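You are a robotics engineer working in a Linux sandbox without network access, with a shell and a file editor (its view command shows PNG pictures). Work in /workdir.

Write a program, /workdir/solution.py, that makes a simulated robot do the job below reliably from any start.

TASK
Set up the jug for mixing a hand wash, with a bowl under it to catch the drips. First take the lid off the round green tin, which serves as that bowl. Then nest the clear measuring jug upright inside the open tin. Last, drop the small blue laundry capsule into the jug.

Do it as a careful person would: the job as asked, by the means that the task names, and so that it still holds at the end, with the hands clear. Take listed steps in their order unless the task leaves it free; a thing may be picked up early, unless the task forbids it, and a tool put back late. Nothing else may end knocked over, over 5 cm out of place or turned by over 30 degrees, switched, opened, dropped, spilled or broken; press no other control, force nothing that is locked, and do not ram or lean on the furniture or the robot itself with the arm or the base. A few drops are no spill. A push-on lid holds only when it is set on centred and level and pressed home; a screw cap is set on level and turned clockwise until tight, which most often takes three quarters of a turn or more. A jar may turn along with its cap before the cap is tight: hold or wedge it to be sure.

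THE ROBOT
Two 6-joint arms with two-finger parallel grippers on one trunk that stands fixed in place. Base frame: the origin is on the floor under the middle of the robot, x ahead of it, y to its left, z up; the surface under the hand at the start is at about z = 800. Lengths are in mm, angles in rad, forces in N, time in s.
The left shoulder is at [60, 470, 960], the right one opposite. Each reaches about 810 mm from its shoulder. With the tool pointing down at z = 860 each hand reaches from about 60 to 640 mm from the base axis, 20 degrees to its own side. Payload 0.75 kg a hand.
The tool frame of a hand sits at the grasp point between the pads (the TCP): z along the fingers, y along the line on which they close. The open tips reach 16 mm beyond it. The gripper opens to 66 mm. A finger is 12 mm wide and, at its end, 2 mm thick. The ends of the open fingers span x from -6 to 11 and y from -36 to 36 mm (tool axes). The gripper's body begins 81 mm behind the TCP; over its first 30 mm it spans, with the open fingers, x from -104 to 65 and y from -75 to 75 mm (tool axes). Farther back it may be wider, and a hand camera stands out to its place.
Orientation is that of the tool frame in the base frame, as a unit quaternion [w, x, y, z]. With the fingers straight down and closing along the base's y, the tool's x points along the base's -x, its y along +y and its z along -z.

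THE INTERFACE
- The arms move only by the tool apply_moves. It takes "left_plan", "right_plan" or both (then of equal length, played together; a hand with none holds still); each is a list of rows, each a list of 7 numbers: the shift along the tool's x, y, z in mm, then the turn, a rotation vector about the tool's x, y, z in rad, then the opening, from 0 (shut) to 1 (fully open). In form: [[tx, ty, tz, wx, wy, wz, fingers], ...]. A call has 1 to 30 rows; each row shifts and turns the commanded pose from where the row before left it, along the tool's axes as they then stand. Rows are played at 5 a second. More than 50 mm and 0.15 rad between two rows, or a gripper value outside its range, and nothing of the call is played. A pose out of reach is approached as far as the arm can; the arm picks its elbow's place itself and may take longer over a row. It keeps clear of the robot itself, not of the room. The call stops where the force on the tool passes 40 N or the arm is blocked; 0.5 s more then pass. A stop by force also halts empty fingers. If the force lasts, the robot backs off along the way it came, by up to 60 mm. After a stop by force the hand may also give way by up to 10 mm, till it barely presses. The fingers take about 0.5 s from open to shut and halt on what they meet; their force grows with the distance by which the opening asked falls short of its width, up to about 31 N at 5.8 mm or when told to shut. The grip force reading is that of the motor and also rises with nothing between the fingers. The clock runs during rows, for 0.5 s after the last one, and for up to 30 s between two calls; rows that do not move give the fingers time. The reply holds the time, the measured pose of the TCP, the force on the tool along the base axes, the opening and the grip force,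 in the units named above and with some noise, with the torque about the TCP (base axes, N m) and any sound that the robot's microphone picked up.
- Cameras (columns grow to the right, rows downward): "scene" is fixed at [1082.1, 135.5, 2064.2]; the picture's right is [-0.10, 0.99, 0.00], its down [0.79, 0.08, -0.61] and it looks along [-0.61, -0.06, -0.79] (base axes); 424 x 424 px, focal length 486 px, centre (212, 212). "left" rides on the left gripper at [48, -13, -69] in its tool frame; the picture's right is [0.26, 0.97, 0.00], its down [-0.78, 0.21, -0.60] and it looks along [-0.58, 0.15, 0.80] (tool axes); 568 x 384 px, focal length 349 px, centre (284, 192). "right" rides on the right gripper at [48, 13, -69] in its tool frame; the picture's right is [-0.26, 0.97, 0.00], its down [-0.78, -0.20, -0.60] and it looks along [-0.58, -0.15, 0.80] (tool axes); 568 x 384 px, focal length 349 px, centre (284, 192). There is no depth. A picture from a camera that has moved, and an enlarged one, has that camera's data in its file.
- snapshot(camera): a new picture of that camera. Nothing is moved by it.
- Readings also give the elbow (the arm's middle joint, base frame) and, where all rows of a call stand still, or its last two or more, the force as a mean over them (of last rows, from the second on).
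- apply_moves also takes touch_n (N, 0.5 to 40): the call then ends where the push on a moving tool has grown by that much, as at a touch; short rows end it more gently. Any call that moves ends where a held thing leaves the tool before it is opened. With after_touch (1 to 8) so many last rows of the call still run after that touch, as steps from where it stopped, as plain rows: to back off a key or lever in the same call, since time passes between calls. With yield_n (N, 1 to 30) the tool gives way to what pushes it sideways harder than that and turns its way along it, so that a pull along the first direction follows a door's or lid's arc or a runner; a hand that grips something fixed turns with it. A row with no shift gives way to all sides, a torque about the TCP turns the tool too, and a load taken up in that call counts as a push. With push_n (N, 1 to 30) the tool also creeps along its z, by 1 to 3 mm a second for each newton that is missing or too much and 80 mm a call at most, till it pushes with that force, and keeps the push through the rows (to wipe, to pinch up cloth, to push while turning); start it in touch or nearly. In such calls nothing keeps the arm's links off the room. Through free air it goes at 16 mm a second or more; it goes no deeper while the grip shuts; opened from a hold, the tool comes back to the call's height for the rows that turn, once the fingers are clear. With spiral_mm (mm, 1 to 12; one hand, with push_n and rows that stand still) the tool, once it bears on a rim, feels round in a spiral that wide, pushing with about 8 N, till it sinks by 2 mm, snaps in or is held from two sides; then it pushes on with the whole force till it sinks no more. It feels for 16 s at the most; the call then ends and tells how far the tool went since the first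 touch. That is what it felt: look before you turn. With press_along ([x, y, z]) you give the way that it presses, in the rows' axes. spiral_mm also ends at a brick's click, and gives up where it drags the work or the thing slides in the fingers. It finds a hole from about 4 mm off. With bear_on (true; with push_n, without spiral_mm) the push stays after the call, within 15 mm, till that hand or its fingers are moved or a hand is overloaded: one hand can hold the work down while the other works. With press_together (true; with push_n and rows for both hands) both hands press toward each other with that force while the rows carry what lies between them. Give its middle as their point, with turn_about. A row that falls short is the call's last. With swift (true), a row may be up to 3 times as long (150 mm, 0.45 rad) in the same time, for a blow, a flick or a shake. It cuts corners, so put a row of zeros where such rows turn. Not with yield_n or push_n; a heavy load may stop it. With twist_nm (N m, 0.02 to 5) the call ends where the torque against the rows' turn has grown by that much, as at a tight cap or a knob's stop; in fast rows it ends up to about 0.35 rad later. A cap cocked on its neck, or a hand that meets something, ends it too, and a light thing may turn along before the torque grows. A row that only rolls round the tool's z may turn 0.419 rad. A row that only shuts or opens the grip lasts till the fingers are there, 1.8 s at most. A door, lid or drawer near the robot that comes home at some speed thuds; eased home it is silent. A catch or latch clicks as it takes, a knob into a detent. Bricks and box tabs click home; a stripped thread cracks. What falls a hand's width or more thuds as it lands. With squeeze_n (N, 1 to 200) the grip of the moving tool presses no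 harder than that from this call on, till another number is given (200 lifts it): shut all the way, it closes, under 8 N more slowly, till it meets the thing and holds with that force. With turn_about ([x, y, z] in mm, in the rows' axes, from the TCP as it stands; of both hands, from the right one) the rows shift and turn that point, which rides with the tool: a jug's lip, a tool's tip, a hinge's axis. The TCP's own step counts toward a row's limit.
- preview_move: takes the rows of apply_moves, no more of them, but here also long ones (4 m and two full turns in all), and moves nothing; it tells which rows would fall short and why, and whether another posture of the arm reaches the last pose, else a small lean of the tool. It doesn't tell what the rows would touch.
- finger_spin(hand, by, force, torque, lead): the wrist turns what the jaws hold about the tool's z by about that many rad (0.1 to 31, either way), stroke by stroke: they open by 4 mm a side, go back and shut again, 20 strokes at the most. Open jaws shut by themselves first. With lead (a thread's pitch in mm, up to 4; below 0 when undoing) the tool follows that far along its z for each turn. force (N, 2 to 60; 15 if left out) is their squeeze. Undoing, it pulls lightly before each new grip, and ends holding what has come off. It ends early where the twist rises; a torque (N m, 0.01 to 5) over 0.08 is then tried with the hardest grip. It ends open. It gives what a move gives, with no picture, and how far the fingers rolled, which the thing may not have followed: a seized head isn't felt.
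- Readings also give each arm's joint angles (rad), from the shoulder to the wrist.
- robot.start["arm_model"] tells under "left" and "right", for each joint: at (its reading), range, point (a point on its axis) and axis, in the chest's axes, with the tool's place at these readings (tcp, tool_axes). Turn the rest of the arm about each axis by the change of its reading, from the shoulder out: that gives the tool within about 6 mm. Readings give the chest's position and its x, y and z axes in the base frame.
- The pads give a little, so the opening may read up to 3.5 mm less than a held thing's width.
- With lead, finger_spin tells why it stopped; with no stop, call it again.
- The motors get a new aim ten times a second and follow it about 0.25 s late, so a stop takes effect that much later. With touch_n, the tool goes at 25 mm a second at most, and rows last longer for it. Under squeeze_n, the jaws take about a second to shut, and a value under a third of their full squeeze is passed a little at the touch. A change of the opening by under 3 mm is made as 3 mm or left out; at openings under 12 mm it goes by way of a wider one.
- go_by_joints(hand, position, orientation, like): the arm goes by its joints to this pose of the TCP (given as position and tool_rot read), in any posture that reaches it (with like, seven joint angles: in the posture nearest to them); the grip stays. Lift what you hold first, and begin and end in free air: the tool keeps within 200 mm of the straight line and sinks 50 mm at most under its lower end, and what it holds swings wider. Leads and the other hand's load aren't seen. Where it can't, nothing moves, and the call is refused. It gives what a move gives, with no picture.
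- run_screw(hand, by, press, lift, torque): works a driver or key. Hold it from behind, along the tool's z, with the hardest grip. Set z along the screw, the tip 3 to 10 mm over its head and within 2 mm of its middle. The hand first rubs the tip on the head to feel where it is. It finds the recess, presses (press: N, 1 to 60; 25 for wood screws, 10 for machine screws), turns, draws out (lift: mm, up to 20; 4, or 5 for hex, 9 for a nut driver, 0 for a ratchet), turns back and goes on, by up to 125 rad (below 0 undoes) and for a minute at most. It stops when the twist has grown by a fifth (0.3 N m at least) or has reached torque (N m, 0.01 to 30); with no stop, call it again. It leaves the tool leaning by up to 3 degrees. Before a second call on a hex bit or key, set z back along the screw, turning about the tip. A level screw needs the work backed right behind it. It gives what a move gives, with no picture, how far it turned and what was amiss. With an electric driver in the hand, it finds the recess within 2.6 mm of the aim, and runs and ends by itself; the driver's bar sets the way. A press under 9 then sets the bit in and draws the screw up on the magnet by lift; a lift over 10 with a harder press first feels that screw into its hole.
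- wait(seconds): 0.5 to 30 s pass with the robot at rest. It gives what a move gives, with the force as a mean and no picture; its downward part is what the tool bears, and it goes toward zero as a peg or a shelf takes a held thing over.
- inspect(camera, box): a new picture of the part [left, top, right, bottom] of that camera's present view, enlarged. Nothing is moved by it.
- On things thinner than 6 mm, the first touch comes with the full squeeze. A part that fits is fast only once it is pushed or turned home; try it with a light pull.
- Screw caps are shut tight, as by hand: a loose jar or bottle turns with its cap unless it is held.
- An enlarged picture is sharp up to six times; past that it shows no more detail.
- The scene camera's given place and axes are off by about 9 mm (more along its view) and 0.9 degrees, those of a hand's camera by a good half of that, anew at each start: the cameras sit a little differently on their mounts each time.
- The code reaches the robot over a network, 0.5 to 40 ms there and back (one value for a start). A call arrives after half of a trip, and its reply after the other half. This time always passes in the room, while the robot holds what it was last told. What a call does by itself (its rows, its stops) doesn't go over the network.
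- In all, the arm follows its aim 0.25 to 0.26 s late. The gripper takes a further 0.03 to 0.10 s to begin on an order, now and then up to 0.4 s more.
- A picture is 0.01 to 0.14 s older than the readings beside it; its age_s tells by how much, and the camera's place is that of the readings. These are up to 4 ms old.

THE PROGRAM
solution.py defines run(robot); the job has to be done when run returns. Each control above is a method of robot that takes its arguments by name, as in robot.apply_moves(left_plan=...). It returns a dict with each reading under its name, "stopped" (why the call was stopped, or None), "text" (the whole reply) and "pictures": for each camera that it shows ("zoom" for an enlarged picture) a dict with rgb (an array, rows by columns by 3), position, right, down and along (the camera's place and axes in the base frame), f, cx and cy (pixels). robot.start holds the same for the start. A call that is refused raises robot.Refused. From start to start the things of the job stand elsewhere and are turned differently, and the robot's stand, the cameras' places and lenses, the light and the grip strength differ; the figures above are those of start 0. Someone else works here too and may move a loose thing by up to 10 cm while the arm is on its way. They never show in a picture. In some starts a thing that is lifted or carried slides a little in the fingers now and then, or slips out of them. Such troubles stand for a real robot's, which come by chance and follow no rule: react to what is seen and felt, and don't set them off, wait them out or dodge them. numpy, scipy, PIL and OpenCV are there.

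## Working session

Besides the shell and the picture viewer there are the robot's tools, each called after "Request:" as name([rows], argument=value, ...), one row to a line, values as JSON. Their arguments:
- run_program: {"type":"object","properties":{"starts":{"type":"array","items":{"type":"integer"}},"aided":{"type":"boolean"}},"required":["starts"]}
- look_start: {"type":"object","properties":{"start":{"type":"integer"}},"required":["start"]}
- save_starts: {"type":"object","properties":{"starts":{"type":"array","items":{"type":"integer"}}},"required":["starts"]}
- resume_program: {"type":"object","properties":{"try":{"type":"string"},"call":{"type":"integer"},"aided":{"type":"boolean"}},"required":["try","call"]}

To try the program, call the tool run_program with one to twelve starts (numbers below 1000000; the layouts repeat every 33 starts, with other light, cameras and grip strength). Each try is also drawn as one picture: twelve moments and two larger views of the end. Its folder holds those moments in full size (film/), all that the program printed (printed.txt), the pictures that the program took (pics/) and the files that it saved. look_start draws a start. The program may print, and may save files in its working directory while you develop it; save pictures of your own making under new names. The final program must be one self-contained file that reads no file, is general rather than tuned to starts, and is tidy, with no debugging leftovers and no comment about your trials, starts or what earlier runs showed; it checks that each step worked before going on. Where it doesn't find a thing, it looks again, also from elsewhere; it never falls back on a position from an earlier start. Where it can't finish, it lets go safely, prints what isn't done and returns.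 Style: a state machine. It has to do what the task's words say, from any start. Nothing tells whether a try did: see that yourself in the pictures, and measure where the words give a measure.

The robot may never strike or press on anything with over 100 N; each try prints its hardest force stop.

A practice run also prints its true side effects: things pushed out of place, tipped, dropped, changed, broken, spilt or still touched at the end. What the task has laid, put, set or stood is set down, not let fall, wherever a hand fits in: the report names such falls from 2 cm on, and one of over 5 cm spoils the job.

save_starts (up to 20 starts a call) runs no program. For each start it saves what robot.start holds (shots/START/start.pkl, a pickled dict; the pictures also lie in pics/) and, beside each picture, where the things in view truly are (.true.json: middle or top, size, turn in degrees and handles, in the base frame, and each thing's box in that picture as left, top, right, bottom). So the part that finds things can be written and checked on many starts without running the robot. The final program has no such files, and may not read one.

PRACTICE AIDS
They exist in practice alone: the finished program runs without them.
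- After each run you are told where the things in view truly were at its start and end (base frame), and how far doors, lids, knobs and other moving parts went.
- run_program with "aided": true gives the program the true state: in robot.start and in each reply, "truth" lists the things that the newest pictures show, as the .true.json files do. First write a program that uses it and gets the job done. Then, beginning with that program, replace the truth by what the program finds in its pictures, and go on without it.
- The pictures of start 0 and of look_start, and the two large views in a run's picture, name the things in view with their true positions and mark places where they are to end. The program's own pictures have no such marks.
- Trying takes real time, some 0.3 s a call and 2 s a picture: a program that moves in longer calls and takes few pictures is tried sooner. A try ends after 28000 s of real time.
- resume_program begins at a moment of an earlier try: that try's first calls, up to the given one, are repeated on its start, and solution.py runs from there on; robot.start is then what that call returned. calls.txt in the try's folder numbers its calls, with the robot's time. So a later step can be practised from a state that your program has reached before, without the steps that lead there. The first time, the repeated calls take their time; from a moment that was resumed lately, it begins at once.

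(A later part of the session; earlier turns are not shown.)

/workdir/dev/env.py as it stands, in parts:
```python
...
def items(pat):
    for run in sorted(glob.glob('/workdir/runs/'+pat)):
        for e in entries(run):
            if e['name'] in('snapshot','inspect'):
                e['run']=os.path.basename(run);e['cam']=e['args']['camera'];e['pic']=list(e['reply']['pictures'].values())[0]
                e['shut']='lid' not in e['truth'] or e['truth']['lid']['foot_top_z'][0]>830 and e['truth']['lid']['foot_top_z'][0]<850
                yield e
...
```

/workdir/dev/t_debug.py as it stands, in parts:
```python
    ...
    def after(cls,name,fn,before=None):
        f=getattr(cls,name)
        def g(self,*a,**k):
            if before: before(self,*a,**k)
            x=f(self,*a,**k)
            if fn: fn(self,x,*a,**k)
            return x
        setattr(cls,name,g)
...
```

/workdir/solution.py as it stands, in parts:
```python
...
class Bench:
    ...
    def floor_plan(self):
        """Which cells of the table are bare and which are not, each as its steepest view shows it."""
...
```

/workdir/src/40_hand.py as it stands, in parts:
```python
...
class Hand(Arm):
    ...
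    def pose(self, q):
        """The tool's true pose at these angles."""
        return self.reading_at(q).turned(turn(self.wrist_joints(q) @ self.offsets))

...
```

```bash
cd /workdir && cat src/80_job.py src/60_bench.py
```

```text
# ---------------------------------------------------------------- the job

class State(Enum):
    PREPARE = auto()
    SURVEY = auto()
    OPEN_TIN = auto()
    NEST_JUG = auto()
    DROP_CAPSULE = auto()
    RELAY = auto()
    RECOVER = auto()
    WITHDRAW = auto()
    END = auto()


STEPS = {State.OPEN_TIN: "take the lid off the tin",
         State.NEST_JUG: "nest the jug in the tin",
         State.DROP_CAPSULE: "drop the capsule into the jug"}
ROOMY, NORMAL, TIGHT = -0.6, 0.0, 0.5       # how much of the arms' reserves a plan spends
MOST_SURVEYS = 16
MOST_SETBACKS, MOST_ALIKE = 10, 4


class Job:
    """The state machine: each state's method returns the next state."""

    def __init__(self, robot):
        self.robot = robot
        self.bench = Bench(Link(robot))
        self.errand = None
        self.done = dict.fromkeys(STEPS, False)
        self.surveys = 0
        self.setbacks = Counter()
        self.detour = None
        self.relays = Counter()

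    @property
    def undone(self):
        return [step for step in STEPS if not self.done[step]]

    def run(self):
        state = State.PREPARE
        while state is not State.END:
            try:
                state = getattr(self, state.name.lower())()
            except (Setback, self.robot.Refused) as trouble:
                print(f"{state.name}: {trouble}")
                self.setbacks[str(trouble)] += 1
                state = State.RECOVER if self.setbacks.total() < MOST_SETBACKS + 4 else State.END
        for step in self.undone:
            print(f"Not done: {STEPS[step]}.")

    def prepare(self):
        """Calibrate each hand's camera on its fingers, with something light behind them."""
        for hand in self.bench.hands:
            self.bench.park(hand)
            hand.grip(FULL_GAP)
            for yaw, lean in ((0.0, 0.9), (0.0, 1.2), (0.7, 0.9), (-0.7, 0.9), (0.0, 0.3)):
                self.bench.fly(hand, rest_pose(hand, yaw, lean))
                if hand.calibrate():
                    break
        return State.SURVEY

    def survey(self):
        """Find all things, and choose the first step that is not done."""
        bench = self.bench
        bench.forget_views()
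        self.surveys += 1

        lid = bench.find(SEATED_LID, LID)
        self.done[State.OPEN_TIN] = lid.kind is LID
        if lid.kind is SEATED_LID:
            bench.things["tin"] = Thing(TIN, Pose(on_table(lid.position)))
        tin = bench.find(TIN) if lid.kind is LID or "tin" not in bench.things else bench.things["tin"]

        jug = (lid.kind is LID and bench.find_nested()) or bench.find(JUG)
        self.done[State.NEST_JUG] = norm(jug.position - tin.position) < JUG_FOOT and jug.pose.tilt < 0.12
        if not np.isfinite(bench.front):
            bench.front = min(tin.position[0] - TIN_RADIUS, jug.position[0] - JUG_FOOT)

        if blue_in(bench.views[-1], jug):
            capsule = bench.things["capsule"] = Thing(CAPSULES[0], jug.pose)
        else:
            capsule = bench.find(*CAPSULES)
        self.done[State.DROP_CAPSULE] = norm(capsule.position - jug.position) < JUG_FOOT - 5

        return self.undone[0] if self.undone and self.surveys < MOST_SURVEYS else State.WITHDRAW

    def open_tin(self):
        lid = self.bench.things["lid"]
        cylinders = np.vstack([self.bench.things[name].cylinders for name in ("jug", "capsule")])
        for slack in (NORMAL, TIGHT):
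            plan = self.bench.plan_aside(lid, lambda spot: cheapest(
                plan_move(hand, lid, spot, cylinders, slack) for hand in self.bench.hands))
            if plan:
                return self.carry_out(plan, Errand.put_aside)
        raise Setback("there is no spot for the lid within reach")

    def nest_jug(self):
        jug, capsule = self.bench.things["jug"], self.bench.things["capsule"]
        plan = None if jug.kind is TIPPED_JUG else self.plan_nesting(jug, self.slack_for("jug"))
        if plan is None:
            self.detour = self.plan_relay(jug, self.plan_nesting)
            if self.detour is None:
                raise Setback("the jug is out of reach")
            return State.RELAY
        plan_dropping = partial(self.plan_dropping, Thing(JUG, plan.goal))
        if plan_dropping(capsule, self.slack_for("capsule")) is None:
            self.detour = self.plan_relay(capsule, plan_dropping)
            if self.detour:
                return State.RELAY
        if norm(capsule.position - plan.goal.position) < TIN_RADIUS:
            raise Setback("the capsule lies in the tin")
        return self.carry_out(plan, Errand.nest)

    def drop_capsule(self):
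        jug, capsule = self.bench.things["jug"], self.bench.things["capsule"]
        for slack in (NORMAL, TIGHT):
            if plan := self.plan_dropping(jug, capsule, slack):
                return self.carry_out(plan, Errand.drop)
        self.detour = self.plan_relay(capsule, partial(self.plan_dropping, jug))
        if self.detour is None:
            raise Setback("the capsule is out of reach")
        return State.RELAY

    def relay(self):
        """No hand can take a thing straight to its goal: put it where one can."""
        self.relays[self.detour.thing.kind.name] += 1
        return self.carry_out(self.detour, Errand.put_aside)

    def recover(self):
        if self.errand:
            self.errand.hand.mishaps.append(self.errand.hand.tool)
            self.errand.break_off()
            self.errand = None
        hopeful = self.setbacks.total() < MOST_SETBACKS and max(self.setbacks.values()) < MOST_ALIKE
        return State.SURVEY if hopeful else State.WITHDRAW

    def withdraw(self):
        for hand in self.bench.hands:
            self.bench.park(hand)
        return State.END

    def carry_out(self, plan, action):
        self.errand = Errand(self.bench, plan)
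        action(self.errand)
        self.errand = None
        return State.SURVEY

    def slack_for(self, name):
        """A thing is rather fetched at a stretch than relayed again and again."""
        return TIGHT if self.relays[name] > 1 else NORMAL

    def plan_nesting(self, jug, slack):
        tin, capsule = self.bench.things["tin"], self.bench.things["capsule"]
        spot = on_table(tin.position, TIN_FLOOR)

        def hindrance(goals):
            return 4 * np.maximum(1 - norm(flat(goals.apply((HANDLE_BAR, 0, 0)) - capsule.position)) / 180, 0)

        jug, cylinders = Thing(JUG, jug.pose), self.bench.cylinders(but="jug")
        return cheapest(plan_move(hand, jug, spot, cylinders, slack, hindrance) for hand in self.bench.hands)

    def plan_dropping(self, jug, capsule, slack):
        cylinders = np.vstack([jug.cylinders] + [self.bench.things[name].cylinders for name in ("tin", "lid")])
        return cheapest(plan_drop(hand, capsule, jug, cylinders, slack) for hand in self.bench.hands)

    def plan_relay(self, thing, plan_next):
        """A plan to put a thing on a spot from which the next step has a plan."""
        cylinders = self.bench.cylinders(but=thing.kind.name)

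        def planner(slack, next_slack, spot):
            plan = cheapest(plan_move(hand, thing, spot, cylinders, slack) for hand in self.bench.hands)
            following = plan and plan_next(Thing(thing.kind, plan.goal), next_slack)
            return following and replace(plan, cost=plan.cost + 2 * following.cost)

        for slacks in ((NORMAL, ROOMY), (TIGHT, ROOMY), (TIGHT, NORMAL), (TIGHT, TIGHT)):
            if plan := self.bench.plan_aside(thing, partial(planner, *slacks)):
                return plan
        return None


def run(robot):
    Job(robot).run()


# ---------------------------------------------------------------- looking at the table

WORK_AREA = ((190, 710), (-640, 640))
CELL = 10
SEARCH_RADIUS = 130.0
HAND_ERROR = 50.0                   # by this much two views may differ on where a thing is
FINGER_ROOM = 60.0
LOOKOUT_HEIGHT = TABLE + 220        # least height of a hand that does not know what is under it


def table_points(spacing):
    x, y = grid(*(np.arange(low, high + 1, spacing) for low, high in WORK_AREA))
    return np.c_[x, y, np.full(len(x), TABLE)]


CELLS = table_points(CELL).reshape(-1, np.ptp(WORK_AREA[1]) // CELL + 1, 3)


def rest_pose(hand, yaw=0.0, lean=0.0):
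    axes = tool_axes(yaw, lean)
    return Pose(hand.shoulder + (220, 30 * np.sign(hand.shoulder[1]), 390) + hand.last * axes[:, 2], axes)


def lookout(hand, place, best_slant):
    """The best pose from which a hand's camera looks down on a place, and its cost."""
    spin, slant, distance = grid(ring(16), np.linspace(0, 0.9, 10), (335.0, 375.0, 420.0, 480.0))
    sight = tool_axes(bearing(place - hand.shoulder), slant) @ about(2, spin)
    cameras = Pose(place - distance[:, None] * sight[..., 2], sight @ about(0, -0.1))
    tools = cameras @ hand.mount.inverse()
    q = hand.solve(tools)
    costs = 6 * (slant - best_slant) ** 2 + 0.006 * distance + 0.1 * abs(q - hand.angles).sum(-1)
    costs[~hand.reaches(q) | (tools.position[:, 2] < LOOKOUT_HEIGHT)] = np.inf
    return tools[np.argmin(costs)], costs.min()


def outline(place, radius, height):
    return np.vstack([flat(place) + beads(16, radius, TABLE + z, 0)[:, :3] for z in (0, height)])


class Bench:
    """The things on the table as last seen, and the empty hands' moves over them."""

    def __init__(self, link):
        self.link = link
        self.hands = [Hand(link, side) for side in SIDES]
        self.things = {}
        self.views = []             # since the survey began
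        self.scene = None
        self.front = np.inf         # the table is known to come this near to the robot

    def cylinders(self, but=None):
        return np.vstack([np.empty((0, 4))] + [t.cylinders for name, t in self.things.items() if name != but])

    def go(self, hand, pose, layer=ALL_THINGS):
        """Bring a hand to a pose, over the things; the other hand makes way first."""
        for other in self.hands:
            if other is not hand or other.adrift:
                self.park(other)
        self.fly(hand, pose, layer)

    def fly(self, hand, pose, layer=ALL_THINGS):
        cylinders = np.vstack([self.cylinders(), layer])
        hand.follow(route(hand, hand.tool, pose, cylinders, hand_spheres(hand.gap))[0])

    def park(self, hand):
        if hand.adrift:
            hand.follow(ascent(hand, hand.tool, LOOKOUT_HEIGHT + 40, 20.0))
            hand.anchor(hand.solve(rest_pose(hand)))
        elif norm(hand.tool.position - rest_pose(hand).position) > 40:
            self.fly(hand, rest_pose(hand))

    def forget_views(self):
        self.views, self.scene = [], None

    def look_at(self, place, slant=0.0, height=0.0):
        options = [(hand, *lookout(hand, on_table(place, height), slant)) for hand in self.hands]
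        hand, pose, cost = min(options, key=lambda option: option[2])
        if not np.isfinite(cost):
            raise Setback("no hand can look there")
        self.go(hand, pose)
        self.views.append(hand.look())
        return hand, self.views[-1]

    def places(self, kinds):
        """Where to look for a thing: where it was, where the scene camera suggests, everywhere."""
        last = self.things.get(kinds[0].name)
        if last:
            yield last.position
        if self.scene is None:
            for hand in self.hands:
                self.park(hand)
            self.scene = View(self.link.picture("scene"))
        points = table_points(6)
        score = np.max([scores(self.scene, kind.round_shape or kind.shape, points + kind.foot * UP, np.eye(3), 1)
                        for kind in kinds], 0)
        yield from points[peaks(points, score * (score > 0.3), 2, 90.0)]
        near = last.position if last else points.mean(0)
        sweep = lattice((330.0, 510.0), np.linspace(-475, 475, 6), TABLE)
        yield from sweep[np.argsort(norm(sweep - near))]

    def sight(self, kinds, place, radius, more_slant=0.0):
        hand, view = self.look_at(place, kinds[0].slant + more_slant)
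        found = [(sighting, kind) for kind in kinds if (sighting := locate(view, kind, place, radius))]
        if not found:
            return None, None
        sighting, kind = max(found, key=lambda option: option[0].merit)
        if kind.is_level:
            hand.level_by(view, sighting)
        return sighting, kind

    def find_standing(self, kinds, place):
        """A thing that stands near a place; one that is partly hidden is viewed again."""
        sighting, kind = self.sight(kinds, place, SEARCH_RADIUS)
        for radius, more_slant in ((50.0, 0.0), (20.0, 0.35)):
            if sighting and sighting.seen < 0.7:
                sighting, kind = self.sight(kinds, sighting.pose.position, radius, more_slant)
        return sighting and Thing(kind, Pose(on_table(sighting.pose.position, kind.foot), sighting.pose.axes))

    def find_tipped(self, kind):
        """A thing that lies or leans near where it was last seen."""
        last, sightings = self.things[kind.name].position, []
        for place in (last, *(last + 1.25 * SEARCH_RADIUS * heading(ring(6)))):
            place = np.r_[np.clip(place[:2], *np.transpose(WORK_AREA)), TABLE]
            views = [self.look_at(place, slant, 0.7 * kind.height)[1] for slant in (0.0, 0.5)]
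            sightings += filter(None, [locate_tipped(views, kind, place, SEARCH_RADIUS)])
            if best_of(sightings, 0.68, 0.7):
                break
        best = best_of(sightings, 0.0, 0.0)
        return best and Thing(kind, best.pose)

    def find(self, *kinds):
        """Find a thing that may look like any of these kinds, or has been upset since it was last seen."""
        name = kinds[0].name
        thing = next(filter(None, (self.find_standing(kinds, place) for place in self.places(kinds))), None)
        if thing is None and name in TIPPED and name in self.things:
            thing = self.find_tipped(TIPPED[name])
        if thing is None:
            raise Setback(f"the {name} is nowhere to be seen")
        self.things[name] = thing
        return thing

    def find_nested(self):
        """The jug, if the newest view shows it standing in the tin."""
        view, tin = self.views[-1], self.things["tin"]
        outer = "jug" in self.things and track(view, tin, HAND_ERROR)
        inner = outer and locate_nested(view, self.things["jug"], outer.pose)
        if inner:
            relative = outer.pose.inverse() @ inner.pose
            self.things["jug"] = Thing(replace(JUG, shape=partial(nested_shape, relative)), tin.pose @ relative)
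            return self.things["jug"]
        return None

    def floor_plan(self):
        """Which cells of the table are bare and which are not, each as its steepest view shows it."""
        bare, steepest = np.zeros(CELLS.shape[:2], bool), np.zeros(CELLS.shape[:2])
        for view in self.views:
            view = copy(view)
            view.valid = view.valid.copy()
            for thing in self.things.values():
                view.hide(outline(thing.position, thing.kind.radius + 12, thing.kind.foot + thing.kind.height), 2)
            pixels = view.project(CELLS)
            steepness = unit(view.pose.position - CELLS)[..., 2]
            shown = view.sees(pixels) & (steepness > 0.68) & (CELLS[..., 0] > self.front)
            if shown.sum() < 100:
                continue
            colour = cv2.remap(cv2.GaussianBlur(view.rgb, (0, 0), 3).astype(np.float32),
                               pixels.astype(np.float32), None, cv2.INTER_LINEAR)
            light = np.log(colour.mean(-1) + 30)
            odd = shown & ((light > min(np.percentile(light[shown], 35) + 0.42, np.log(WHITE + 50)))
                           | (np.ptp(colour, axis=-1) > 0.3 * (colour.max(-1) + 20)))
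            odd = cv2.dilate(odd.astype(np.uint8), np.ones((3, 3))) > 0
            better = (shown | odd) & (steepness > steepest)
            bare[better], steepest[better] = ~odd[better], steepness[better]
        return bare, (steepest > 0) & ~bare

    def spots(self, thing):
        """Spots with room for a thing, the best first: each with its cost and whether it was seen bare."""
        bare, cluttered = self.floor_plan()
        radius = max(thing.kind.radius, FINGER_ROOM)
        cover = disc(round(radius / CELL) - 1)
        unknown = cv2.filter2D((~bare).astype(np.float32), -1, cover / cover.sum())
        room = CELL * cv2.distanceTransform((~cluttered).astype(np.uint8), cv2.DIST_L2, 5).clip(0, 50) - radius
        usable = (room > 0) & (CELLS[..., 0] > self.front + thing.kind.foot_radius - CELL)
        costs = 0.15 * norm(flat(CELLS - thing.position)) + 15 * unknown + 35 * np.maximum(1 - room / 30, 0) ** 2
        for other in self.things.values():
            if other is not thing:
                room = cylinder_gap(CELLS[..., None, :], thing.kind.foot_radius, other.cylinders)
                outside = norm(flat(CELLS - other.position)) > other.kind.radius + thing.kind.foot_radius
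                usable &= outside & (room > 25)
                costs -= np.minimum(room, 45) if other.kind is TIN else 0.7 * np.minimum(room, 100)
        return [(tuple(CELLS[usable][i]), costs[usable][i] / 30, unknown[usable][i] < 0.04)
                for i in peaks(CELLS[usable], 1000 - costs[usable], 80, 35.0)]

    def plan_aside(self, thing, planner):
        """The best of a planner's plans to put a thing on a bare spot."""
        planner, looked = cache(planner), []
        for _ in range(8):
            plan, least, is_bare = None, np.inf, True
            for spot, cost, bare in self.spots(thing):
                if cost < least and (option := planner(spot)) and cost + option.cost < least:
                    plan, least, is_bare = option, cost + option.cost, bare
            if is_bare or any(norm(plan.goal.position - place) < 30 for place in looked):
                return plan
            looked.append(plan.goal.position)
            self.look_at(plan.goal.position)
        return None
```

```bash
cd /workdir && cat dev/t_debug.py; cat dev/t_job.py; cat runs/035_start346/calls.txt | cut -c1-160 | sed -n 55,100p; ls runs/035_start346/pics | head -80
```

```text
# ---- dev instrumentation
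_plain_run = run
def run(robot):
    import sys,os,time,pickle,traceback; sys.path.insert(0,'/workdir/dev'); from wrap import Logged
    np.set_printoptions(precision=1,suppress=True,linewidth=200)
    G=globals(); r=Logged(robot); os.makedirs('dbg',exist_ok=True); cnt=[0]
    NAMES={'lid':'lid','tin':'mending tin','jug':'measuring jug','capsule':'laundry capsule'}
    def truth(kind):
        t=r.truth.get(NAMES[kind.name]) or (r.truth.get('mending tin') if kind.name=='lid' else None)
        if not t or 'yaw' not in t: return None
        if kind.tilts: return np.array(t['centre'])
        p=np.array([*t['centre'][:2],t['foot_top_z'][0]+(46 if t['name']!=NAMES[kind.name] else 0)])
        return p-14*heading(np.radians(t['yaw'])) if kind.name=='jug' else p
    last={}
    b0=G['best_of']
    def best(ss,*a): ss=list(ss); last["s"]=ss; return b0(ss,*a)
    G['best_of']=best
    def spy(name,getkind):
        f=G[name]
        def g(view,*a,**k):
            t=time.process_time(); last['s']=[]; s=f(view,*a,**k); view=view[-1] if isinstance(view,list) else view; kind=getkind(a); x=s or max(last['s'],key=lambda s:s.merit,default=None); cnt[0]+=1
            im=(255*(view.rgb/255.)**0.75).astype(np.uint8); T=truth(kind)
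            if x:
                for c in (kind.held_shape if name=='track_held' else jug_top_shape if name=='locate_nested' else kind.shape)(x.pose.inverse().apply(view.pose.position)):
                    px=trace(view,c,x.pose.position,x.pose.axes)[1]
                    for p,w,b in zip(px,c.weight*np.ones(len(px)),view.sees(px,c.edge.clear)):
                        if w>0 and b: cv2.circle(im,(int(p[0]*8),int(p[1]*8)),12,(255,0,0) if s else (255,0,255),-1,cv2.LINE_AA,3)
            msg=f"{name} {kind.name}{int(kind.foot)+bool(kind.tilts)} "+(f"{'ok' if s else 'NO'} {x.support:.2f}/{x.seen:.2f}" if x else 'NONE')
            cv2.putText(im,f"{cnt[0]} {msg}",(3,18),0,0.6,(255,255,0),2); cv2.imwrite(f'dbg/{cnt[0]:03d}.jpg',im[...,::-1])
            pickle.dump((r.n,name,(view.pose.position,view.pose.axes),cv2.imencode('.png',view.valid)[1],[(('T',z.kind.name,z.kind.foot+bool(z.kind.tilts),z.pose.position,z.pose.axes) if isinstance(z,Thing) else ('K',z.name,z.foot+bool(z.tilts)) if isinstance(z,Kind) else ('P',z.position,z.axes) if isinstance(z,Pose) else ('V',z)) for z in a],getattr(view,'n',0)),open(f'dbg/{cnt[0]:03d}.pk','wb'))
            r.say(f' #{cnt[0]}',msg,*((x.pose.position,'tilt %.1f yaw %.0f'%(np.degrees(x.pose.tilt),np.degrees(x.pose.yaw)),*(('err',(x.pose.apply((14,0,72) if kind.name=='jug' else (0,0,17)) if kind.tilts else x.pose.position)-T) if T is not None else ())) if x else ()),'%.1fs'%(time.process_time()-t))
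            return s
        G[name]=g
    for n in ('locate','track','track_held','locate_nested','locate_tipped','track_level'):
        if n in G: spy(n,lambda a:getattr(a[0],'kind',a[0]))
    def after(cls,name,fn,before=None):
        f=getattr(cls,name)
        def g(self,*a,**k):
            if before: before(self,*a,**k)
            x=f(self,*a,**k)
            if fn: fn(self,x,*a,**k)
            return x
        setattr(cls,name,g)
    after(Hand,'look',lambda s,v:setattr(v,'n',r.n))
    after(Hand,'calibrate',lambda s,x:r.say('calib',s.side,x,s.mount.position-s.given_mount.position))
    after(Hand,'move',lambda s,x,p,*a:r.say('  move',s.side[0],p.position,'miss',s.tool.position-p.position,'F',s.force,'gap',s.gap,'str',int(s.stretch(s.angles))))
    after(Hand,'push',lambda s,x,d:r.say('  push',d[2].round(1),s.tool.position,'F',s.force))
    after(Hand,'grip',lambda s,x,*a,**k:r.say('  grip',a[0],s.gap,s.tool.position))
    after(Bench,'fly',lambda s,x,h,p,*a:r.say('  fly',h.side[0],p.position,'miss',h.tool.position-p.position,'q',h.angles))
    def plan(s,p,a):
        T=p.thing.pose@p.grasp; r.say('PLAN',a.__name__,p.thing.kind.name,p.hand.side,'cost %.1f lean %.2f az %.0f'%(p.cost,np.arcsin(-T.axes[2,0]),np.degrees(bearing(p.grasp.position))),'goal',p.goal.position,'q',p.hand.solve(T),'offs',np.degrees(p.hand.offsets))
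    after(Job,'carry_out',None,plan)
    def fp(s,x):
        cv2.imwrite(f'dbg/map{r.n:03d}.png',cv2.resize(np.dstack([x[0]*0,x[0]*160,x[1]*255]).astype(np.uint8)[::-1,::-1],None,fx=5,fy=5,interpolation=0))
    after(Bench,'floor_plan',fp)
    for st in State:
        if st is not State.END: after(Job,st.name.lower(),None,lambda s,n=st.name:r.say('STATE',n,'t=%.0f'%r.state['clock']))
    G['print']=lambda *a:(r.say('PRINT',*a),__import__('builtins').print(*a))
    if 'dev_hook' in G: dev_hook(r,after)
    try: _plain_run(r)
    except Exception: r.say(traceback.format_exc()); print("CRASH",traceback.format_exc()[-200:])
    r.say('END t=%.0f'%r.state['clock'],'MB',__import__('resource').getrusage(0).ru_maxrss//1024,'cpu %.0f'%time.process_time())
"""plan-level simulation of the whole job: python3 t_job.py seeds [layouts]"""
from env import *
import env
def sim(s,seed):
    rng=np.random.default_rng(seed*100+s);st,P=shot(s);r=env._R();r.start=st;job=Job(r);b=job.bench
    for h in b.hands: h.offsets=rng.normal(0,1,3)*(.035,.02,.05)*(seed>0)
    T=P['mending tin'].position;J=P['measuring jug'];C=P['laundry capsule']
    b.things=dict(lid=Thing(SEATED_LID,Pose(T+46*UP)),tin=Thing(TIN,Pose(T)),jug=Thing(JUG,J),capsule=Thing(CAPSULES[0],C))
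    b.front=min(T[0]-TIN_RADIUS,J.position[0]-JUG_FOOT);spool=T+(100,400,0)
    dx=P['chevron reflector'].position[0]-504 if 'chevron reflector' in P else 50
    cl=(CELLS[...,0]>570+dx)|(norm(flat(CELLS-spool))<30)|(abs(CELLS[...,1])>540)
    if 'chevron reflector' in P: cl|=norm(flat(CELLS-P['chevron reflector'].position))<45
    b.floor_plan=lambda:(~cl,cl)
    log=[];moved=[seed==0]
    def carry(plan,act):
        n=plan.thing.kind.name
        if not moved[0] and n!='lid' and rng.random()<.5:
            for _ in range(50):
                t=Thing(plan.thing.kind,plan.thing.pose.shifted(rng.uniform(50,100)*heading(rng.uniform(0,7))))
                if 270+dx-30<t.position[0]<550+dx and np.isfinite(crowding(t.kind,b.cylinders(but=n),t.pose[None]))[0] and all(norm(flat(t.position-o.position))>80 for k,o in b.things.items() if k!=n):
                    b.things[n]=t;moved[0]=True;log.append('(%s->%d,%d)'%(n[:3],*t.position[:2]));return State.SURVEY
        log.append('%s:%s%s%.1f'%(act.__name__[:4],n[:3],plan.hand.side[0].upper(),plan.cost)+('@%d,%d'%tuple(plan.goal.position[:2]) if act is Errand.put_aside else ''))
        b.things[n]=Thing(LID if n=='lid' else plan.thing.kind,plan.goal.shifted(rng.normal(0,5,3)*(1,1,0)))
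        if n=='lid' or act is not Errand.put_aside: job.done[job.undone[0]]=True
        return State.SURVEY
    job.carry_out=carry;state=State.SURVEY;t=time.time()
    try:
        for _ in range(30):
            if not job.undone: break
            state=job.undone[0] if state is State.SURVEY else getattr(job,state.name.lower())()
    except Setback as e: log.append('FAIL '+str(e))
    return not job.undone,log,time.time()-t
if __name__=='__main__':
  n=0;bad=0
  for seed in eval(sys.argv[1]):
    for s in (eval(sys.argv[2]) if len(sys.argv)>2 else range(33)):
        ok,log,t=sim(s,seed);n+=1;bad+=not ok
        if not ok or len(log)>(3 if seed==0 else 5): print(seed,s,*log,'%.0fs'%t,flush=True)
  print(bad,'of',n,'failed')
55 84.8 s snapshot
56 89.2 s apply_moves
57 89.2 s snapshot
58 95.6 s apply_moves
59 98.3 s apply_moves
60 98.3 s snapshot
61 104.5 s apply_moves
62 104.5 s snapshot
63 138.8 s apply_moves
64 141.4 s apply_moves
65 141.4 s snapshot
66 144.8 s apply_moves
67 144.9 s snapshot
68 151.2 s apply_moves
69 153.9 s apply_moves
70 153.9 s snapshot
71 160.2 s apply_moves
72 160.2 s snapshot
73 194.5 s apply_moves
74 197.1 s apply_moves
75 197.1 s snapshot
76 200.5 s apply_moves
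77 200.5 s snapshot
78 206.9 s apply_moves
79 209.6 s apply_moves
80 209.6 s snapshot
81 215.6 s apply_moves
82 215.7 s snapshot
83 250.0 s apply_moves
84 252.5 s apply_moves
85 252.5 s snapshot
86 255.9 s apply_moves
87 255.9 s snapshot
88 262.1 s apply_moves
89 264.8 s apply_moves
90 264.8 s snapshot
91 271.0 s apply_moves
92 271.0 s snapshot
93 305.3 s apply_moves
000_left.json
000_left.png
000_right.json
000_right.png
000_scene.json
000_scene.png
006_left.json
006_left.png
012_right.json
012_right.png
016_scene.json
016_scene.png
018_right.json
018_right.png
022_left.json
022_left.png
025_left.json
025_left.png
029_right.json
029_right.png
033_right.json
033_right.png
035_right.json
035_right.png
038_right.json
038_right.png
040_right.json
040_right.png
044_right.json
044_right.png
046_right.json
046_right.png
048_right.json
048_right.png
051_right.json
051_right.png
068_right.json
068_right.png
070_right.json
070_right.png
074_left.json
074_left.png
077_left.json
077_left.png
081_right.json
081_right.png
083_right.json
083_right.png
087_left.json
087_left.png
090_left.json
090_left.png
094_right.json
094_right.png
096_right.json
096_right.png
100_left.json
100_left.png
102_left.json
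102_left.png
106_right.json
106_right.png
108_right.json
108_right.png
112_left.json
112_left.png
114_left.json
114_left.png
```

```bash
cd /workdir && cat src/00_head.py src/10_arm.py src/45_paths.py
```

```text
"""Open the green tin, nest the measuring jug in it and drop the capsule into the jug.

The job is a state machine (class Job). Its SURVEY state looks at the table and
chooses the next step from what it sees, so every step is checked before the
next one begins, and a step that was disturbed is done again.

The arms' readings are good to a few millimetres but off by some degrees, so
things are found by fitting their known shapes to pictures, and every grasp is
steered by the hand's own camera. Lengths are in mm, angles in rad, forces in N.
"""
from collections import Counter
from copy import copy
from dataclasses import dataclass, field, replace
from enum import Enum, auto
from functools import cache, lru_cache, partial

import cv2
import numpy as np
from scipy.spatial.transform import Rotation

UP = np.array([0.0, 0.0, 1.0])
SIDES = ("left", "right")


class Setback(Exception):
    """A step did not work; the table is surveyed anew."""


# ---------------------------------------------------------------- geometry

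def norm(v):
    return np.linalg.norm(v, axis=-1)


def unit(v):
    return v / np.maximum(norm(v), 1e-9)[..., None]


def flat(v):
    """The horizontal part of a vector."""
    return v * (1.0, 1.0, 0.0)


def wrap(angle):
    return (angle + np.pi) % (2 * np.pi) - np.pi


def heading(angle):
    """Horizontal unit vectors at these angles from the base's x."""
    return np.stack([np.cos(angle), np.sin(angle), np.zeros_like(angle)], -1)


def bearing(v):
    return np.arctan2(v[..., 1], v[..., 0])


def about(axis, angle):
    """Rotation matrices about the x (0), y (1) or z (2) axis."""
    i, j = (axis + 1) % 3, (axis + 2) % 3
    m = np.zeros(np.shape(angle) + (3, 3))
    m[..., axis, axis] = 1.0
    m[..., i, i] = m[..., j, j] = np.cos(angle)
    m[..., j, i] = np.sin(angle)
    m[..., i, j] = -np.sin(angle)
    return m


def turn(vector):
    return Rotation.from_rotvec(vector).as_matrix()


def turn_vector(matrix):
    return Rotation.from_matrix(matrix).as_rotvec()


def swing(a, b):
    """The smallest rotation that takes direction a to direction b."""
    axis = np.cross(unit(a), unit(b))
    return turn(unit(axis) * np.arctan2(norm(axis), unit(a) @ unit(b)))


def tool_axes(yaw, lean=0.0, roll=0.0):
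    """A tool that points down, its camera looking toward yaw.

    The fingers lean toward yaw by lean, and to the left of it by roll.
    """
    return about(2, yaw) @ about(0, roll) @ about(1, np.pi - np.asarray(lean))


@dataclass(frozen=True)
class Pose:
    """A position with axes, or an array of them."""
    position: np.ndarray
    axes: np.ndarray = field(default_factory=lambda: np.eye(3))

    def __matmul__(self, other):
        return Pose(self.apply(other.position), self.axes @ other.axes)

    def __getitem__(self, index):
        return Pose(self.position[index], self.axes[index])

    def apply(self, points):
        return self.position + (self.axes @ np.asarray(points)[..., None])[..., 0]

    def inverse(self):
        return Pose(np.zeros(3), np.swapaxes(self.axes, -1, -2)) @ Pose(-self.position)

    def shifted(self, shift):
        return Pose(self.position + shift, self.axes)

    def turned(self, rotation):
        return Pose(self.position, rotation @ self.axes)

    @property
    def yaw(self):
        """The bearing of its x axis once it is swung upright."""
        m = self.axes
        return np.arctan2(m[..., 1, 0] - m[..., 0, 1], m[..., 0, 0] + m[..., 1, 1])

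    @property
    def tilt(self):
        return np.arccos(np.clip(self.axes[..., 2, 2], -1, 1))


def grid(*ranges):
    """All combinations of these values, as one flat array for each range."""
    return [a.ravel() for a in np.meshgrid(*ranges, indexing="ij")]


def lattice(x, y, z):
    return np.stack(grid(x, y, z), -1)


# ---------------------------------------------------------------- arms

FULL_GAP = 66.0
TIP_LENGTH = 16.0
ROW_SHIFT, ROW_TURN, ROWS_PER_CALL = 48.0, 0.145, 30
STRETCH_RESERVE = 28.0      # near full stretch, friction reads as a large force
JOINT_RESERVE = 0.15
MOST_LEAD = 0.08            # of a joint's command over its reading


class Link:
    """The robot's controls, with the newest readings kept at hand."""

    def __init__(self, robot):
        self.robot = robot
        self.readings = robot.start

    def apply_moves(self, **arguments):
        self.readings = self.robot.apply_moves(**arguments)

    def go_by_joints(self, **arguments):
        self.readings = self.robot.go_by_joints(**arguments)

    def picture(self, camera):
        return self.robot.snapshot(camera=camera)["pictures"][camera]


class Arm:
    """Kinematics and moves of one arm, as its motors read them.

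    Its six angles are the waist's bearing, the upper arm's slant from the
    vertical, the elbow's bend and the wrist's roll, bend and roll.
    """

    def __init__(self, link, side):
        self.link, self.side = link, side
        start = link.robot.start
        model = start["arm_model"][side]
        points = np.array(model["point"] + [model["tcp"]]) + start["chest position"]
        self.shoulder = points[1]
        self.upper, self.fore, self.last = norm(np.diff(points[[1, 3, 5, 7]], axis=0))
        self.reach = self.upper + self.fore - STRETCH_RESERVE
        self.limits = np.array(model["range"])[[0, 1, 3, 4, 5, 6]]
        self.limits[1] += self.angles_for(Pose(points[7], np.array(model["tool_axes"]).T))[1] - model["at"][1]
        self.limits[4, 0] = 0.15
        self.opening = 1.0
        self.command = self.angles      # the soft joints trail it
        self.adrift = True              # while the command is known only roughly

    @property
    def reading(self):
        w, x, y, z = self.link.readings[self.side + "_tool_rot"]
        return Pose(np.array(self.link.readings[self.side + "_position"]),
                    Rotation.from_quat([x, y, z, w]).as_matrix())

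    @property
    def angles(self):
        return self.angles_for(self.reading)

    @property
    def gap(self):
        return self.link.readings[self.side + "_finger_gap"]

    @property
    def force(self):
        return np.array(self.link.readings[self.side + "_contact_force"])

    def angles_for(self, reading):
        """The angles at which the tool's pose reads like this, with the elbow up."""
        line = reading.position - self.last * reading.axes[..., 2] - self.shoulder
        a, b = self.upper, self.fore
        c = np.clip(norm(line), 20.0, a + b - 0.01)
        waist = bearing(line)
        slant = (np.arctan2(norm(flat(line)), line[..., 2])
                 - np.arccos((a * a + c * c - b * b) / (2 * a * c)))
        bend = np.arccos((c * c - a * a - b * b) / (2 * a * b))
        m = about(1, -slant - bend) @ about(2, -waist) @ reading.axes
        return np.stack([waist, slant, bend, np.arctan2(m[..., 1, 2], m[..., 0, 2]),
                         np.arccos(np.clip(m[..., 2, 2], -1, 1)),
                         np.arctan2(m[..., 2, 1], -m[..., 2, 0])], -1)

    @staticmethod
    def forearm_axes(q):
        return about(2, q[..., 0]) @ about(1, q[..., 1] + q[..., 2]) @ about(2, q[..., 3])

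    def elbow(self, q):
        return self.shoulder + self.upper * (about(2, q[..., 0]) @ about(1, q[..., 1]))[..., 2]

    def wrist(self, q):
        return self.elbow(q) + self.fore * self.forearm_axes(q)[..., 2]

    def reading_at(self, q):
        axes = self.forearm_axes(q) @ about(1, q[..., 4]) @ about(2, q[..., 5])
        return Pose(self.wrist(q) + self.last * axes[..., 2], axes)

    def stretch(self, q):
        return norm(self.wrist(q) - self.shoulder)

    def reaches(self, q, slack=0.0):
        """Whether the arm takes these angles; slack (0 to 1) spends that part of its reserve."""
        reserve = JOINT_RESERVE * (1 - slack)
        inside = (q > self.limits[:, 0] + reserve) & (q < self.limits[:, 1] - reserve)
        line = self.wrist(q) - self.shoulder
        return (inside.all(-1) & (norm(flat(line)) > 150 - 40 * slack)
                & (norm(line) < self.reach + (STRETCH_RESERVE - 3) * slack))

    def within_limits(self, path):
        """A path's angles, each held back where its joint ends."""
        return np.clip(np.unwrap(path, axis=0), *(self.limits + (0.05, -0.05)).T)

    def friction_lead(self, q, direction):
        """How far the command has to be ahead for the joints to move this way."""
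        lever = norm(flat(self.wrist(q) - self.shoulder))
        forward = (0.001, -0.007, 0.0, 0.003, 0.003, 0.002)
        backward = (-0.003, -0.010 - 0.000055 * lever, -0.015, -0.003, -0.003, -0.003)
        return np.where(direction > 0, forward, backward)

    def follow(self, path):
        """Go through these angles, one row each."""
        q, command, steps = self.angles, self.command, []
        lead = np.clip(wrap(command - q), -MOST_LEAD, MOST_LEAD)
        for aim in path:
            step = aim - q
            lack = self.friction_lead(aim, step) - lead
            rate = np.maximum((lack * step > 0) * abs(step) / 0.003, norm(step) / 0.5)
            lead = lead + np.minimum(rate, 1) * lack
            steps.append((self.rows(command, aim + lead), aim + lead))
            q, command = aim, aim + lead
        while steps:
            rows = []
            while steps and len(rows) < ROWS_PER_CALL - 4:
                more, command = steps.pop(0)
                rows += more
            self.play(rows, command)

    def push(self, shift):
        """Shift the command, whether or not the tool can follow."""
        command = self.angles_for(self.reading_at(self.command).shifted(shift))
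        self.play(self.rows(self.command, command), command)

    def grip(self, gap, rows=2, **options):
        self.opening = float(np.clip(gap / FULL_GAP, 0, 1))
        self.play([[0, 0, 0, 0, 0, 0, self.opening]] * rows, self.command, **options)

    def rows(self, start, end):
        """The fewest rows that take the command from one set of angles to another."""
        change = self.reading_at(start).inverse() @ self.reading_at(end)
        shift, twist = change.position, turn_vector(change.axes)
        n = int(max(norm(shift) / ROW_SHIFT, norm(twist) / ROW_TURN)) + 1
        return [[float(v) for v in (*(turn(-twist * i / n) @ shift / n), *(twist / n), self.opening)]
                for i in range(n)]

    def play(self, rows, command, **options):
        self.link.apply_moves(**{self.side + "_plan": rows}, **options)
        self.arrive(command)

    def anchor(self, command):
        """Rows only change the command; this tells it outright, so that it is known."""
        pose = self.reading_at(command)
        self.link.go_by_joints(hand=self.side, position=pose.position.tolist(),
                               orientation=np.roll(Rotation.from_matrix(pose.axes).as_quat(), 1).tolist(),
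                               like=list(self.link.robot.start[self.side + "_joint angles"]))
        self.adrift = False
        self.arrive(command)

    def arrive(self, command):
        stopped, short = self.link.readings["stopped"], "out of reach" in self.link.readings["text"]
        self.command = self.angles if stopped or short else command
        if stopped:
            raise Setback(f"the {self.side} arm stopped: {stopped}")
        if short and not self.adrift:
            self.adrift = True
            raise Setback(f"the {self.side} arm fell short of its path")


# ---------------------------------------------------------------- clear paths

# Spheres (x, y, z, radius) that cover the hand, in tool axes; a finger's y counts from its pad.
BODY_SPHERES = np.array(
    [(x, y, -91, 16) for x in (-5, 13) for y in (-62, -37, -12, 12, 37, 62)]
    + [(52, 13, -85, 15), (52, -13, -85, 15), (-88, 0, -121, 28), (-60, 0, -132, 24),
       (0, 0, -125, 36), (0, 0, -165, 34), (0, 0, -200, 36)], float)
FINGER_SPHERES = np.array(
    [(2.5, 1, 10, 5), (2.5, 4, -4, 8), (-4, 9, -20, 10), (9, 9, -20, 10), (-10, 14, -38, 13),
     (13, 14, -38, 13), (-14, 16, -57, 15), (17, 16, -57, 15)], float)
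PATH_CLEARANCE = 30.0

# Upright cylinders (x, y, top, radius) that are so wide that they stand for level layers.
TABLE_TOP = (0.0, 0.0, TABLE + 5, 3000.0)
ROBOT_STAND = (-9840.0, 0.0, TABLE + 40, 10000.0)
SMALL_THINGS = (0.0, 0.0, TABLE + 45, 3000.0)       # a layer in which anything may lie
ALL_THINGS = (0.0, 0.0, TABLE + 150, 3000.0)


def hand_spheres(gap):
    finger = FINGER_SPHERES + (0, gap / 2, 0, 0)
    return np.vstack([BODY_SPHERES, finger, finger * (1, -1, 1, 1)])


def cylinder_gap(centres, radii, cylinders):
    """Least distance from spheres to upright cylinders (x, y, top, radius)."""
    x, y, z = np.moveaxis(centres, -1, 0).astype(np.float32, order="C")
    least = np.full(x.shape, np.inf, np.float32)
    for cx, cy, top, radius in np.asarray(cylinders, np.float32):
        beside, above = np.sqrt((x - cx) ** 2 + (y - cy) ** 2) - radius, z - top
        outside = np.sqrt(np.maximum(beside, 0) ** 2 + np.maximum(above, 0) ** 2)
        least = np.minimum(least, outside + np.minimum(np.maximum(beside, above), 0))
    return (least - radii).min(-1)


def clearance(hand, q, riding, cylinders):
    """For rows of angles, the room between cylinders and an arm with spheres riding on its tool."""
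    elbow, wrist = hand.elbow(q)[:, None], hand.wrist(q)[:, None]
    s = np.linspace(0, 1, 8, endpoint=False)[:, None]
    centres = [hand.pose(q)[:, None].apply(riding[:, :3]),
               elbow + s * (wrist - elbow), elbow + s[:5] * (hand.shoulder - elbow)]
    return cylinder_gap(np.hstack(centres), np.r_[riding[:, 3], np.full(8, 32.0), np.full(5, 45.0)], cylinders)


def ascent(hand, pose, height, step):
    """Angles from a pose straight up to a height, drawing in only where the reach demands it."""
    start, rise = hand.solve(pose), height - pose.position[2]
    if rise < 1:
        return start[None]
    shifts = eased(rise / step) * rise * UP
    lines = hand.wrist(start) + shifts - hand.shoulder
    most = np.sqrt(np.maximum(max(hand.reach, hand.stretch(start)) ** 2 - lines[:, 2] ** 2, 150.0 ** 2))
    shifts -= unit(flat(lines)) * np.maximum(norm(flat(lines)) - most, 0)[:, None]
    path = hand.solve(Pose(pose.position + shifts, np.tile(pose.axes, (len(shifts), 1, 1))))
    return hand.within_limits(np.vstack([start, path]))


def route(hand, start, end, cylinders, riding, step=35.0):
    """Angles that lead from pose to pose over the things in the way, and the least room on it."""
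    options = []
    for height in min(start.position[2], end.position[2]) + np.arange(0, 281, 35):
        up, down = ascent(hand, start, height, 0.7 * step), ascent(hand, end, height, 0.7 * step)[::-1]
        across = hand.arc(up[-1], down[0], step)
        path = np.vstack([up, across, down[1:]])
        room = clearance(hand, path, riding, cylinders)
        between = room[len(up) - 1:len(up) + len(across)].min()
        if between >= PATH_CLEARANCE:
            return path[1:], room.min()
        options.append((between + room.min(), path[1:], room.min()))
    return max(options, key=lambda option: option[0])[1:]
```

```bash
cd /workdir && cat > /tmp/hook.py <<'EOF'

def dev_hook(r,after):
    import pickle
    def sp(s,x,thing):
        r.say('SPOTS',thing.kind.name,'front',s.front,[(int(a[0][0]),int(a[0][1]),round(a[1],1),int(a[2])) for a in x])
        pickle.dump(dict(things={k:(v.kind.foot,v.pose.position,v.pose.axes) for k,v in s.things.items()},front=s.front,fp=s.floor_plan(),offs=[h.offsets for h in s.hands],start={k:v for k,v in r.start.items() if k!='pictures'}),open(f'dbg/state{r.n:03d}.pk','wb'))
    after(Bench,'spots',sp)
EOF
cat src/*.py dev/t_debug.py /tmp/hook.py > solution.py; cat src/40_hand.py; cat dev/env.py; cat dev/lg.sh
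```

```text
# ---------------------------------------------------------------- hands

# Corners of a finger in tool axes; y counts from its pad.
FINGER_CORNERS = np.array(
    [(x, y, z) for xs, ys, z in (((-2.3, 7.8), (0, 1), 16), ((-21, 20), (24,), -36),
                                 ((-26, 25), (6, 28), -52), ((-24, 27), (7, 28), -63))
     for x in xs for y in ys], float)


def eased(steps):
    """Fractions up to 1, at most 1/steps apart, and closer at both ends."""
    n = int(steps) + (3 if steps > 1.5 else 1)
    speed = np.minimum(np.minimum(np.arange(1, n + 1), np.arange(n, 0, -1)), 3)
    return (np.cumsum(speed) / speed.sum())[:, None]


class Hand(Arm):
    """An arm with its camera. It learns by how much its wrist's joints are off their readings."""

    def __init__(self, link, side):
        super().__init__(link, side)
        self.given_mount = self.reading.inverse() @ given_pose(link.robot.start["pictures"][side])
        self.mount = self.given_mount
        self.offsets = np.zeros(3)
        self.offset_covariance = np.diag([0.04, 0.03, 0.055]) ** 2
        self.mishaps = []           # poses in which a step failed; plans avoid them

    def wrist_joints(self, q):
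        """The axes of the wrist's three joints, as columns."""
        forearm = self.forearm_axes(q)
        return np.stack([forearm[..., 2], forearm[..., 1], (forearm @ about(1, q[..., 4]))[..., 2]], -1)

    def pose(self, q):
        """The tool's true pose at these angles."""
        return self.reading_at(q).turned(turn(self.wrist_joints(q) @ self.offsets))

    def solve(self, pose):
        """The angles at which the tool truly has this pose."""
        return self.angles_for(pose.turned(turn(-self.wrist_joints(self.angles_for(pose)) @ self.offsets)))

    @property
    def tool(self):
        return self.pose(self.angles)

    def line(self, start, end, step=20.0):
        """The angles along a straight move that eases in and out."""
        shift, twist = end.position - start.position, turn_vector(end.axes @ start.axes.T)
        s = eased(max(norm(shift) / step, norm(twist) / min(0.1, step / 150)))
        return self.solve(start.shifted(s * shift).turned(turn(s * twist)))

    def arc(self, start, end, step=35.0):
        """The angles along a move in which all joints turn evenly."""
        poses = self.pose(np.linspace(start, end, 9))
        pieces = poses[:-1].inverse() @ poses[1:]
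        steps = max(norm(pieces.position).sum() / step, norm(turn_vector(pieces.axes)).sum() / 0.125)
        return start + eased(steps) * (end - start)

    def move(self, pose, step=20.0):
        path = self.line(self.tool, pose, step)
        if not self.reaches(path[-1], 1.0) or abs(np.diff(np.vstack([self.angles, path]), axis=0)).max() > 0.5:
            raise Setback(f"the {self.side} arm is at the end of its reach")
        self.follow(path)

    def calibrate(self):
        """Find where the camera sits from the outline of the fingers. Tells whether it was clear."""
        camera = Pose(self.given_mount.position)
        view = View(self.link.picture(self.side), self.given_mount)
        fingers = fit(view, fingers_shape(self.gap, camera.position), camera,
                      [4.0] * 3 + [0.006] * 3, spreads=(30, 30, 20, 12, 8, 4, 2, 2))
        if fingers.support > 0.75:
            self.mount = camera @ fingers.pose.inverse() @ self.given_mount
        return fingers.support > 0.75

    def look(self):
        view = View(self.link.picture(self.side), self.tool @ self.mount)
        for sign in (1, -1):
            view.hide(self.tool.apply((FINGER_CORNERS + (0, self.gap / 2, 0)) * (1, sign, 1)), 4)
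        return view

    def level_by(self, view, sighting):
        """Learn from the apparent tilt of a thing, unless it truly leans; correct view and sighting."""
        tool, joints = self.tool, self.wrist_joints(self.angles)
        tilt = turn_vector(swing(sighting.pose.axes[:, 2], UP))[:2]
        covariance = self.offset_covariance + np.eye(3) * 0.003 ** 2
        noise = 3 * sighting.covariance[3:5, 3:5] + np.eye(2) * 0.008 ** 2
        spread = joints[:2] @ covariance @ joints[:2].T + noise
        if tilt @ np.linalg.solve(spread, tilt) < 4.0 ** 2:
            gain = covariance @ joints[:2].T @ np.linalg.inv(spread)
            self.offsets = self.offsets + gain @ tilt
            self.offset_covariance = covariance - gain @ joints[:2] @ covariance
            correction = self.tool @ tool.inverse()
            view.pose, sighting.pose = correction @ view.pose, correction @ sighting.pose
import sys,glob,pickle,json,time,os
sys.path.insert(0,'/workdir/dev')
from data import *
for _f in sorted(glob.glob('/workdir/src/*.py')): exec(compile(open(_f).read(),_f,'exec'))
np.set_printoptions(precision=1,suppress=True,linewidth=200)
def tool_of(state,h):
    q=state[h+'_tool_rot'];return Pose(np.array(state[h+'_position']),Rotation.from_quat(q[1:]+q[:1]).as_matrix())
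def true_pose(t):
    y=np.radians(t['yaw']);p=np.array([*t['centre'][:2],t['foot_top_z'][0]])
    if t['name']=='measuring jug': p=p-14*heading(y)
    return Pose(p,about(2,y))
def items(pat):
    for run in sorted(glob.glob('/workdir/runs/'+pat)):
        for e in entries(run):
            if e['name'] in('snapshot','inspect'):
                e['run']=os.path.basename(run);e['cam']=e['args']['camera'];e['pic']=list(e['reply']['pictures'].values())[0]
                e['shut']='lid' not in e['truth'] or e['truth']['lid']['foot_top_z'][0]>830 and e['truth']['lid']['foot_top_z'][0]<850
                yield e
def draw(view,shape,pose,text='',im=None,col=(255,0,0)):
    im=lab(view.rgb,text) if im is None else im
    for c in shape(pose.inverse().apply(view.pose.position)):
        _,px,n=trace(view,c,pose.position,pose.axes);w=c.weight*np.ones(len(px));s=view.sees(px)
        for p,a,b in zip(px,w,s):
            if a>0 and abs(p).max()<3000: cv2.circle(im,(int(p[0]*8),int(p[1]*8)),10,col if b else (0,0,255),-1,cv2.LINE_AA,3)
    return im
def crop(im,view,P,mm,size=256):
    u=view.project(P);k=size/(2*mm*view.scale(P));return cv2.warpAffine(im,np.array([[k,0,size/2-k*u[0]],[0,k,size/2-k*u[1]]]),(size,size),flags=cv2.INTER_AREA)
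class _R: pass
def hands_of(start):
    r=_R();r.start=start;link=Link(r);return link,{s:Hand(link,s) for s in SIDES}
def hviews(pat):
    """entries with calibrated hand views"""
    for run in sorted(glob.glob('/workdir/runs/'+pat)):
        link,H=hands_of(next(entries(run))['reply'])
        for e in items(os.path.basename(run)):
            link.readings=e['state']
            if e['cam']=='scene': e['view']=View(e['pic'])
            else:
                h=e['hand']=H[e['cam']]
                link.picture=lambda c:e['pic']
                if e['tag']=='fingers': assert h.calibrate()
                e['view']=h.look()
            e['H']=H
            yield e
def shade(im,view):
    im=im.copy();c,_=cv2.findContours(1-view.valid,cv2.RETR_LIST,cv2.CHAIN_APPROX_NONE);cv2.drawContours(im,c,-1,(0,120,255),1);return im
def shot(s):
    st=pickle.load(open(f'/workdir/shots/{s}/start.pkl','rb'));tr={}
    for f in glob.glob(f'/workdir/shots/{s}/pics/*.true.json'):
        t=json.load(open(f));tr.update({t['name']:t for t in (t if isinstance(t,list) else t['things'])})
    return st,{n:true_pose(t) for n,t in tr.items() if 'yaw' in t}
def show(p):
    if not p: return '      ---      '
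    T=p.thing.pose@p.grasp;q=p.hand.solve(T)
    return f"{p.hand.side[0]} c{p.cost:4.1f} l{np.arcsin(-T.axes[2,0]):5.2f} az{np.degrees(bearing(p.grasp.position)):4.0f} q5 {q[5]:4.1f}"
#!/bin/bash
# lg.sh run from to [grep]
awk -v a=$2 -v b=$3 '$1+0>=a && $1+0<=b' /workdir/runs/$1/out.txt | grep -E "${4:-.}" | sed -E 's/([0-9]{2,})\.[0-9]?([] ])/\1\2/g; s/ [0-9.]+s$//; s/\[ +/[/g' | tr -s ' ' | cut -c1-135 | head -${5:-70}
```

Request:
run_program(starts=[346], aided=true)

```text
start 346: the program ran to its end; ended at 484 s after 201 calls; force stops 0; side effects: none; picture: runs/036_start346/film.png
truly, at the start (base frame, mm): mending tin middle [422.0, -130.0, 830.0], turned -90.0 degrees; measuring jug middle [352.0, 214.0, 872.0], turned -113.0 degrees; laundry capsule middle [530.0, 8.0, 809.0], turned 160.0 degrees; lid middle [422.0, -130.0, 863.0], turned -90.0 degrees; thread spool middle [522.0, 270.0, 821.0], turned -90.0 degrees
truly, at the end (base frame, mm): mending tin middle [420.0, -131.0, 830.0], turned -90.0 degrees; measuring jug middle [416.0, -150.0, 876.0], turned -103.0 degrees; laundry capsule middle [415.0, -119.0, 817.0], turned -104.0 degrees; lid middle [415.0, -336.0, 817.0], turned -96.0 degrees; lint roller middle [310.0, -750.0, 826.0], turned -78.0 degrees; ruler middle [410.0, -750.0, 801.0], turned -94.0 degrees
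NEST_JUG: the jug is out of reach
NEST_JUG: the jug is out of reach
NEST_JUG: the jug is out of reach
```

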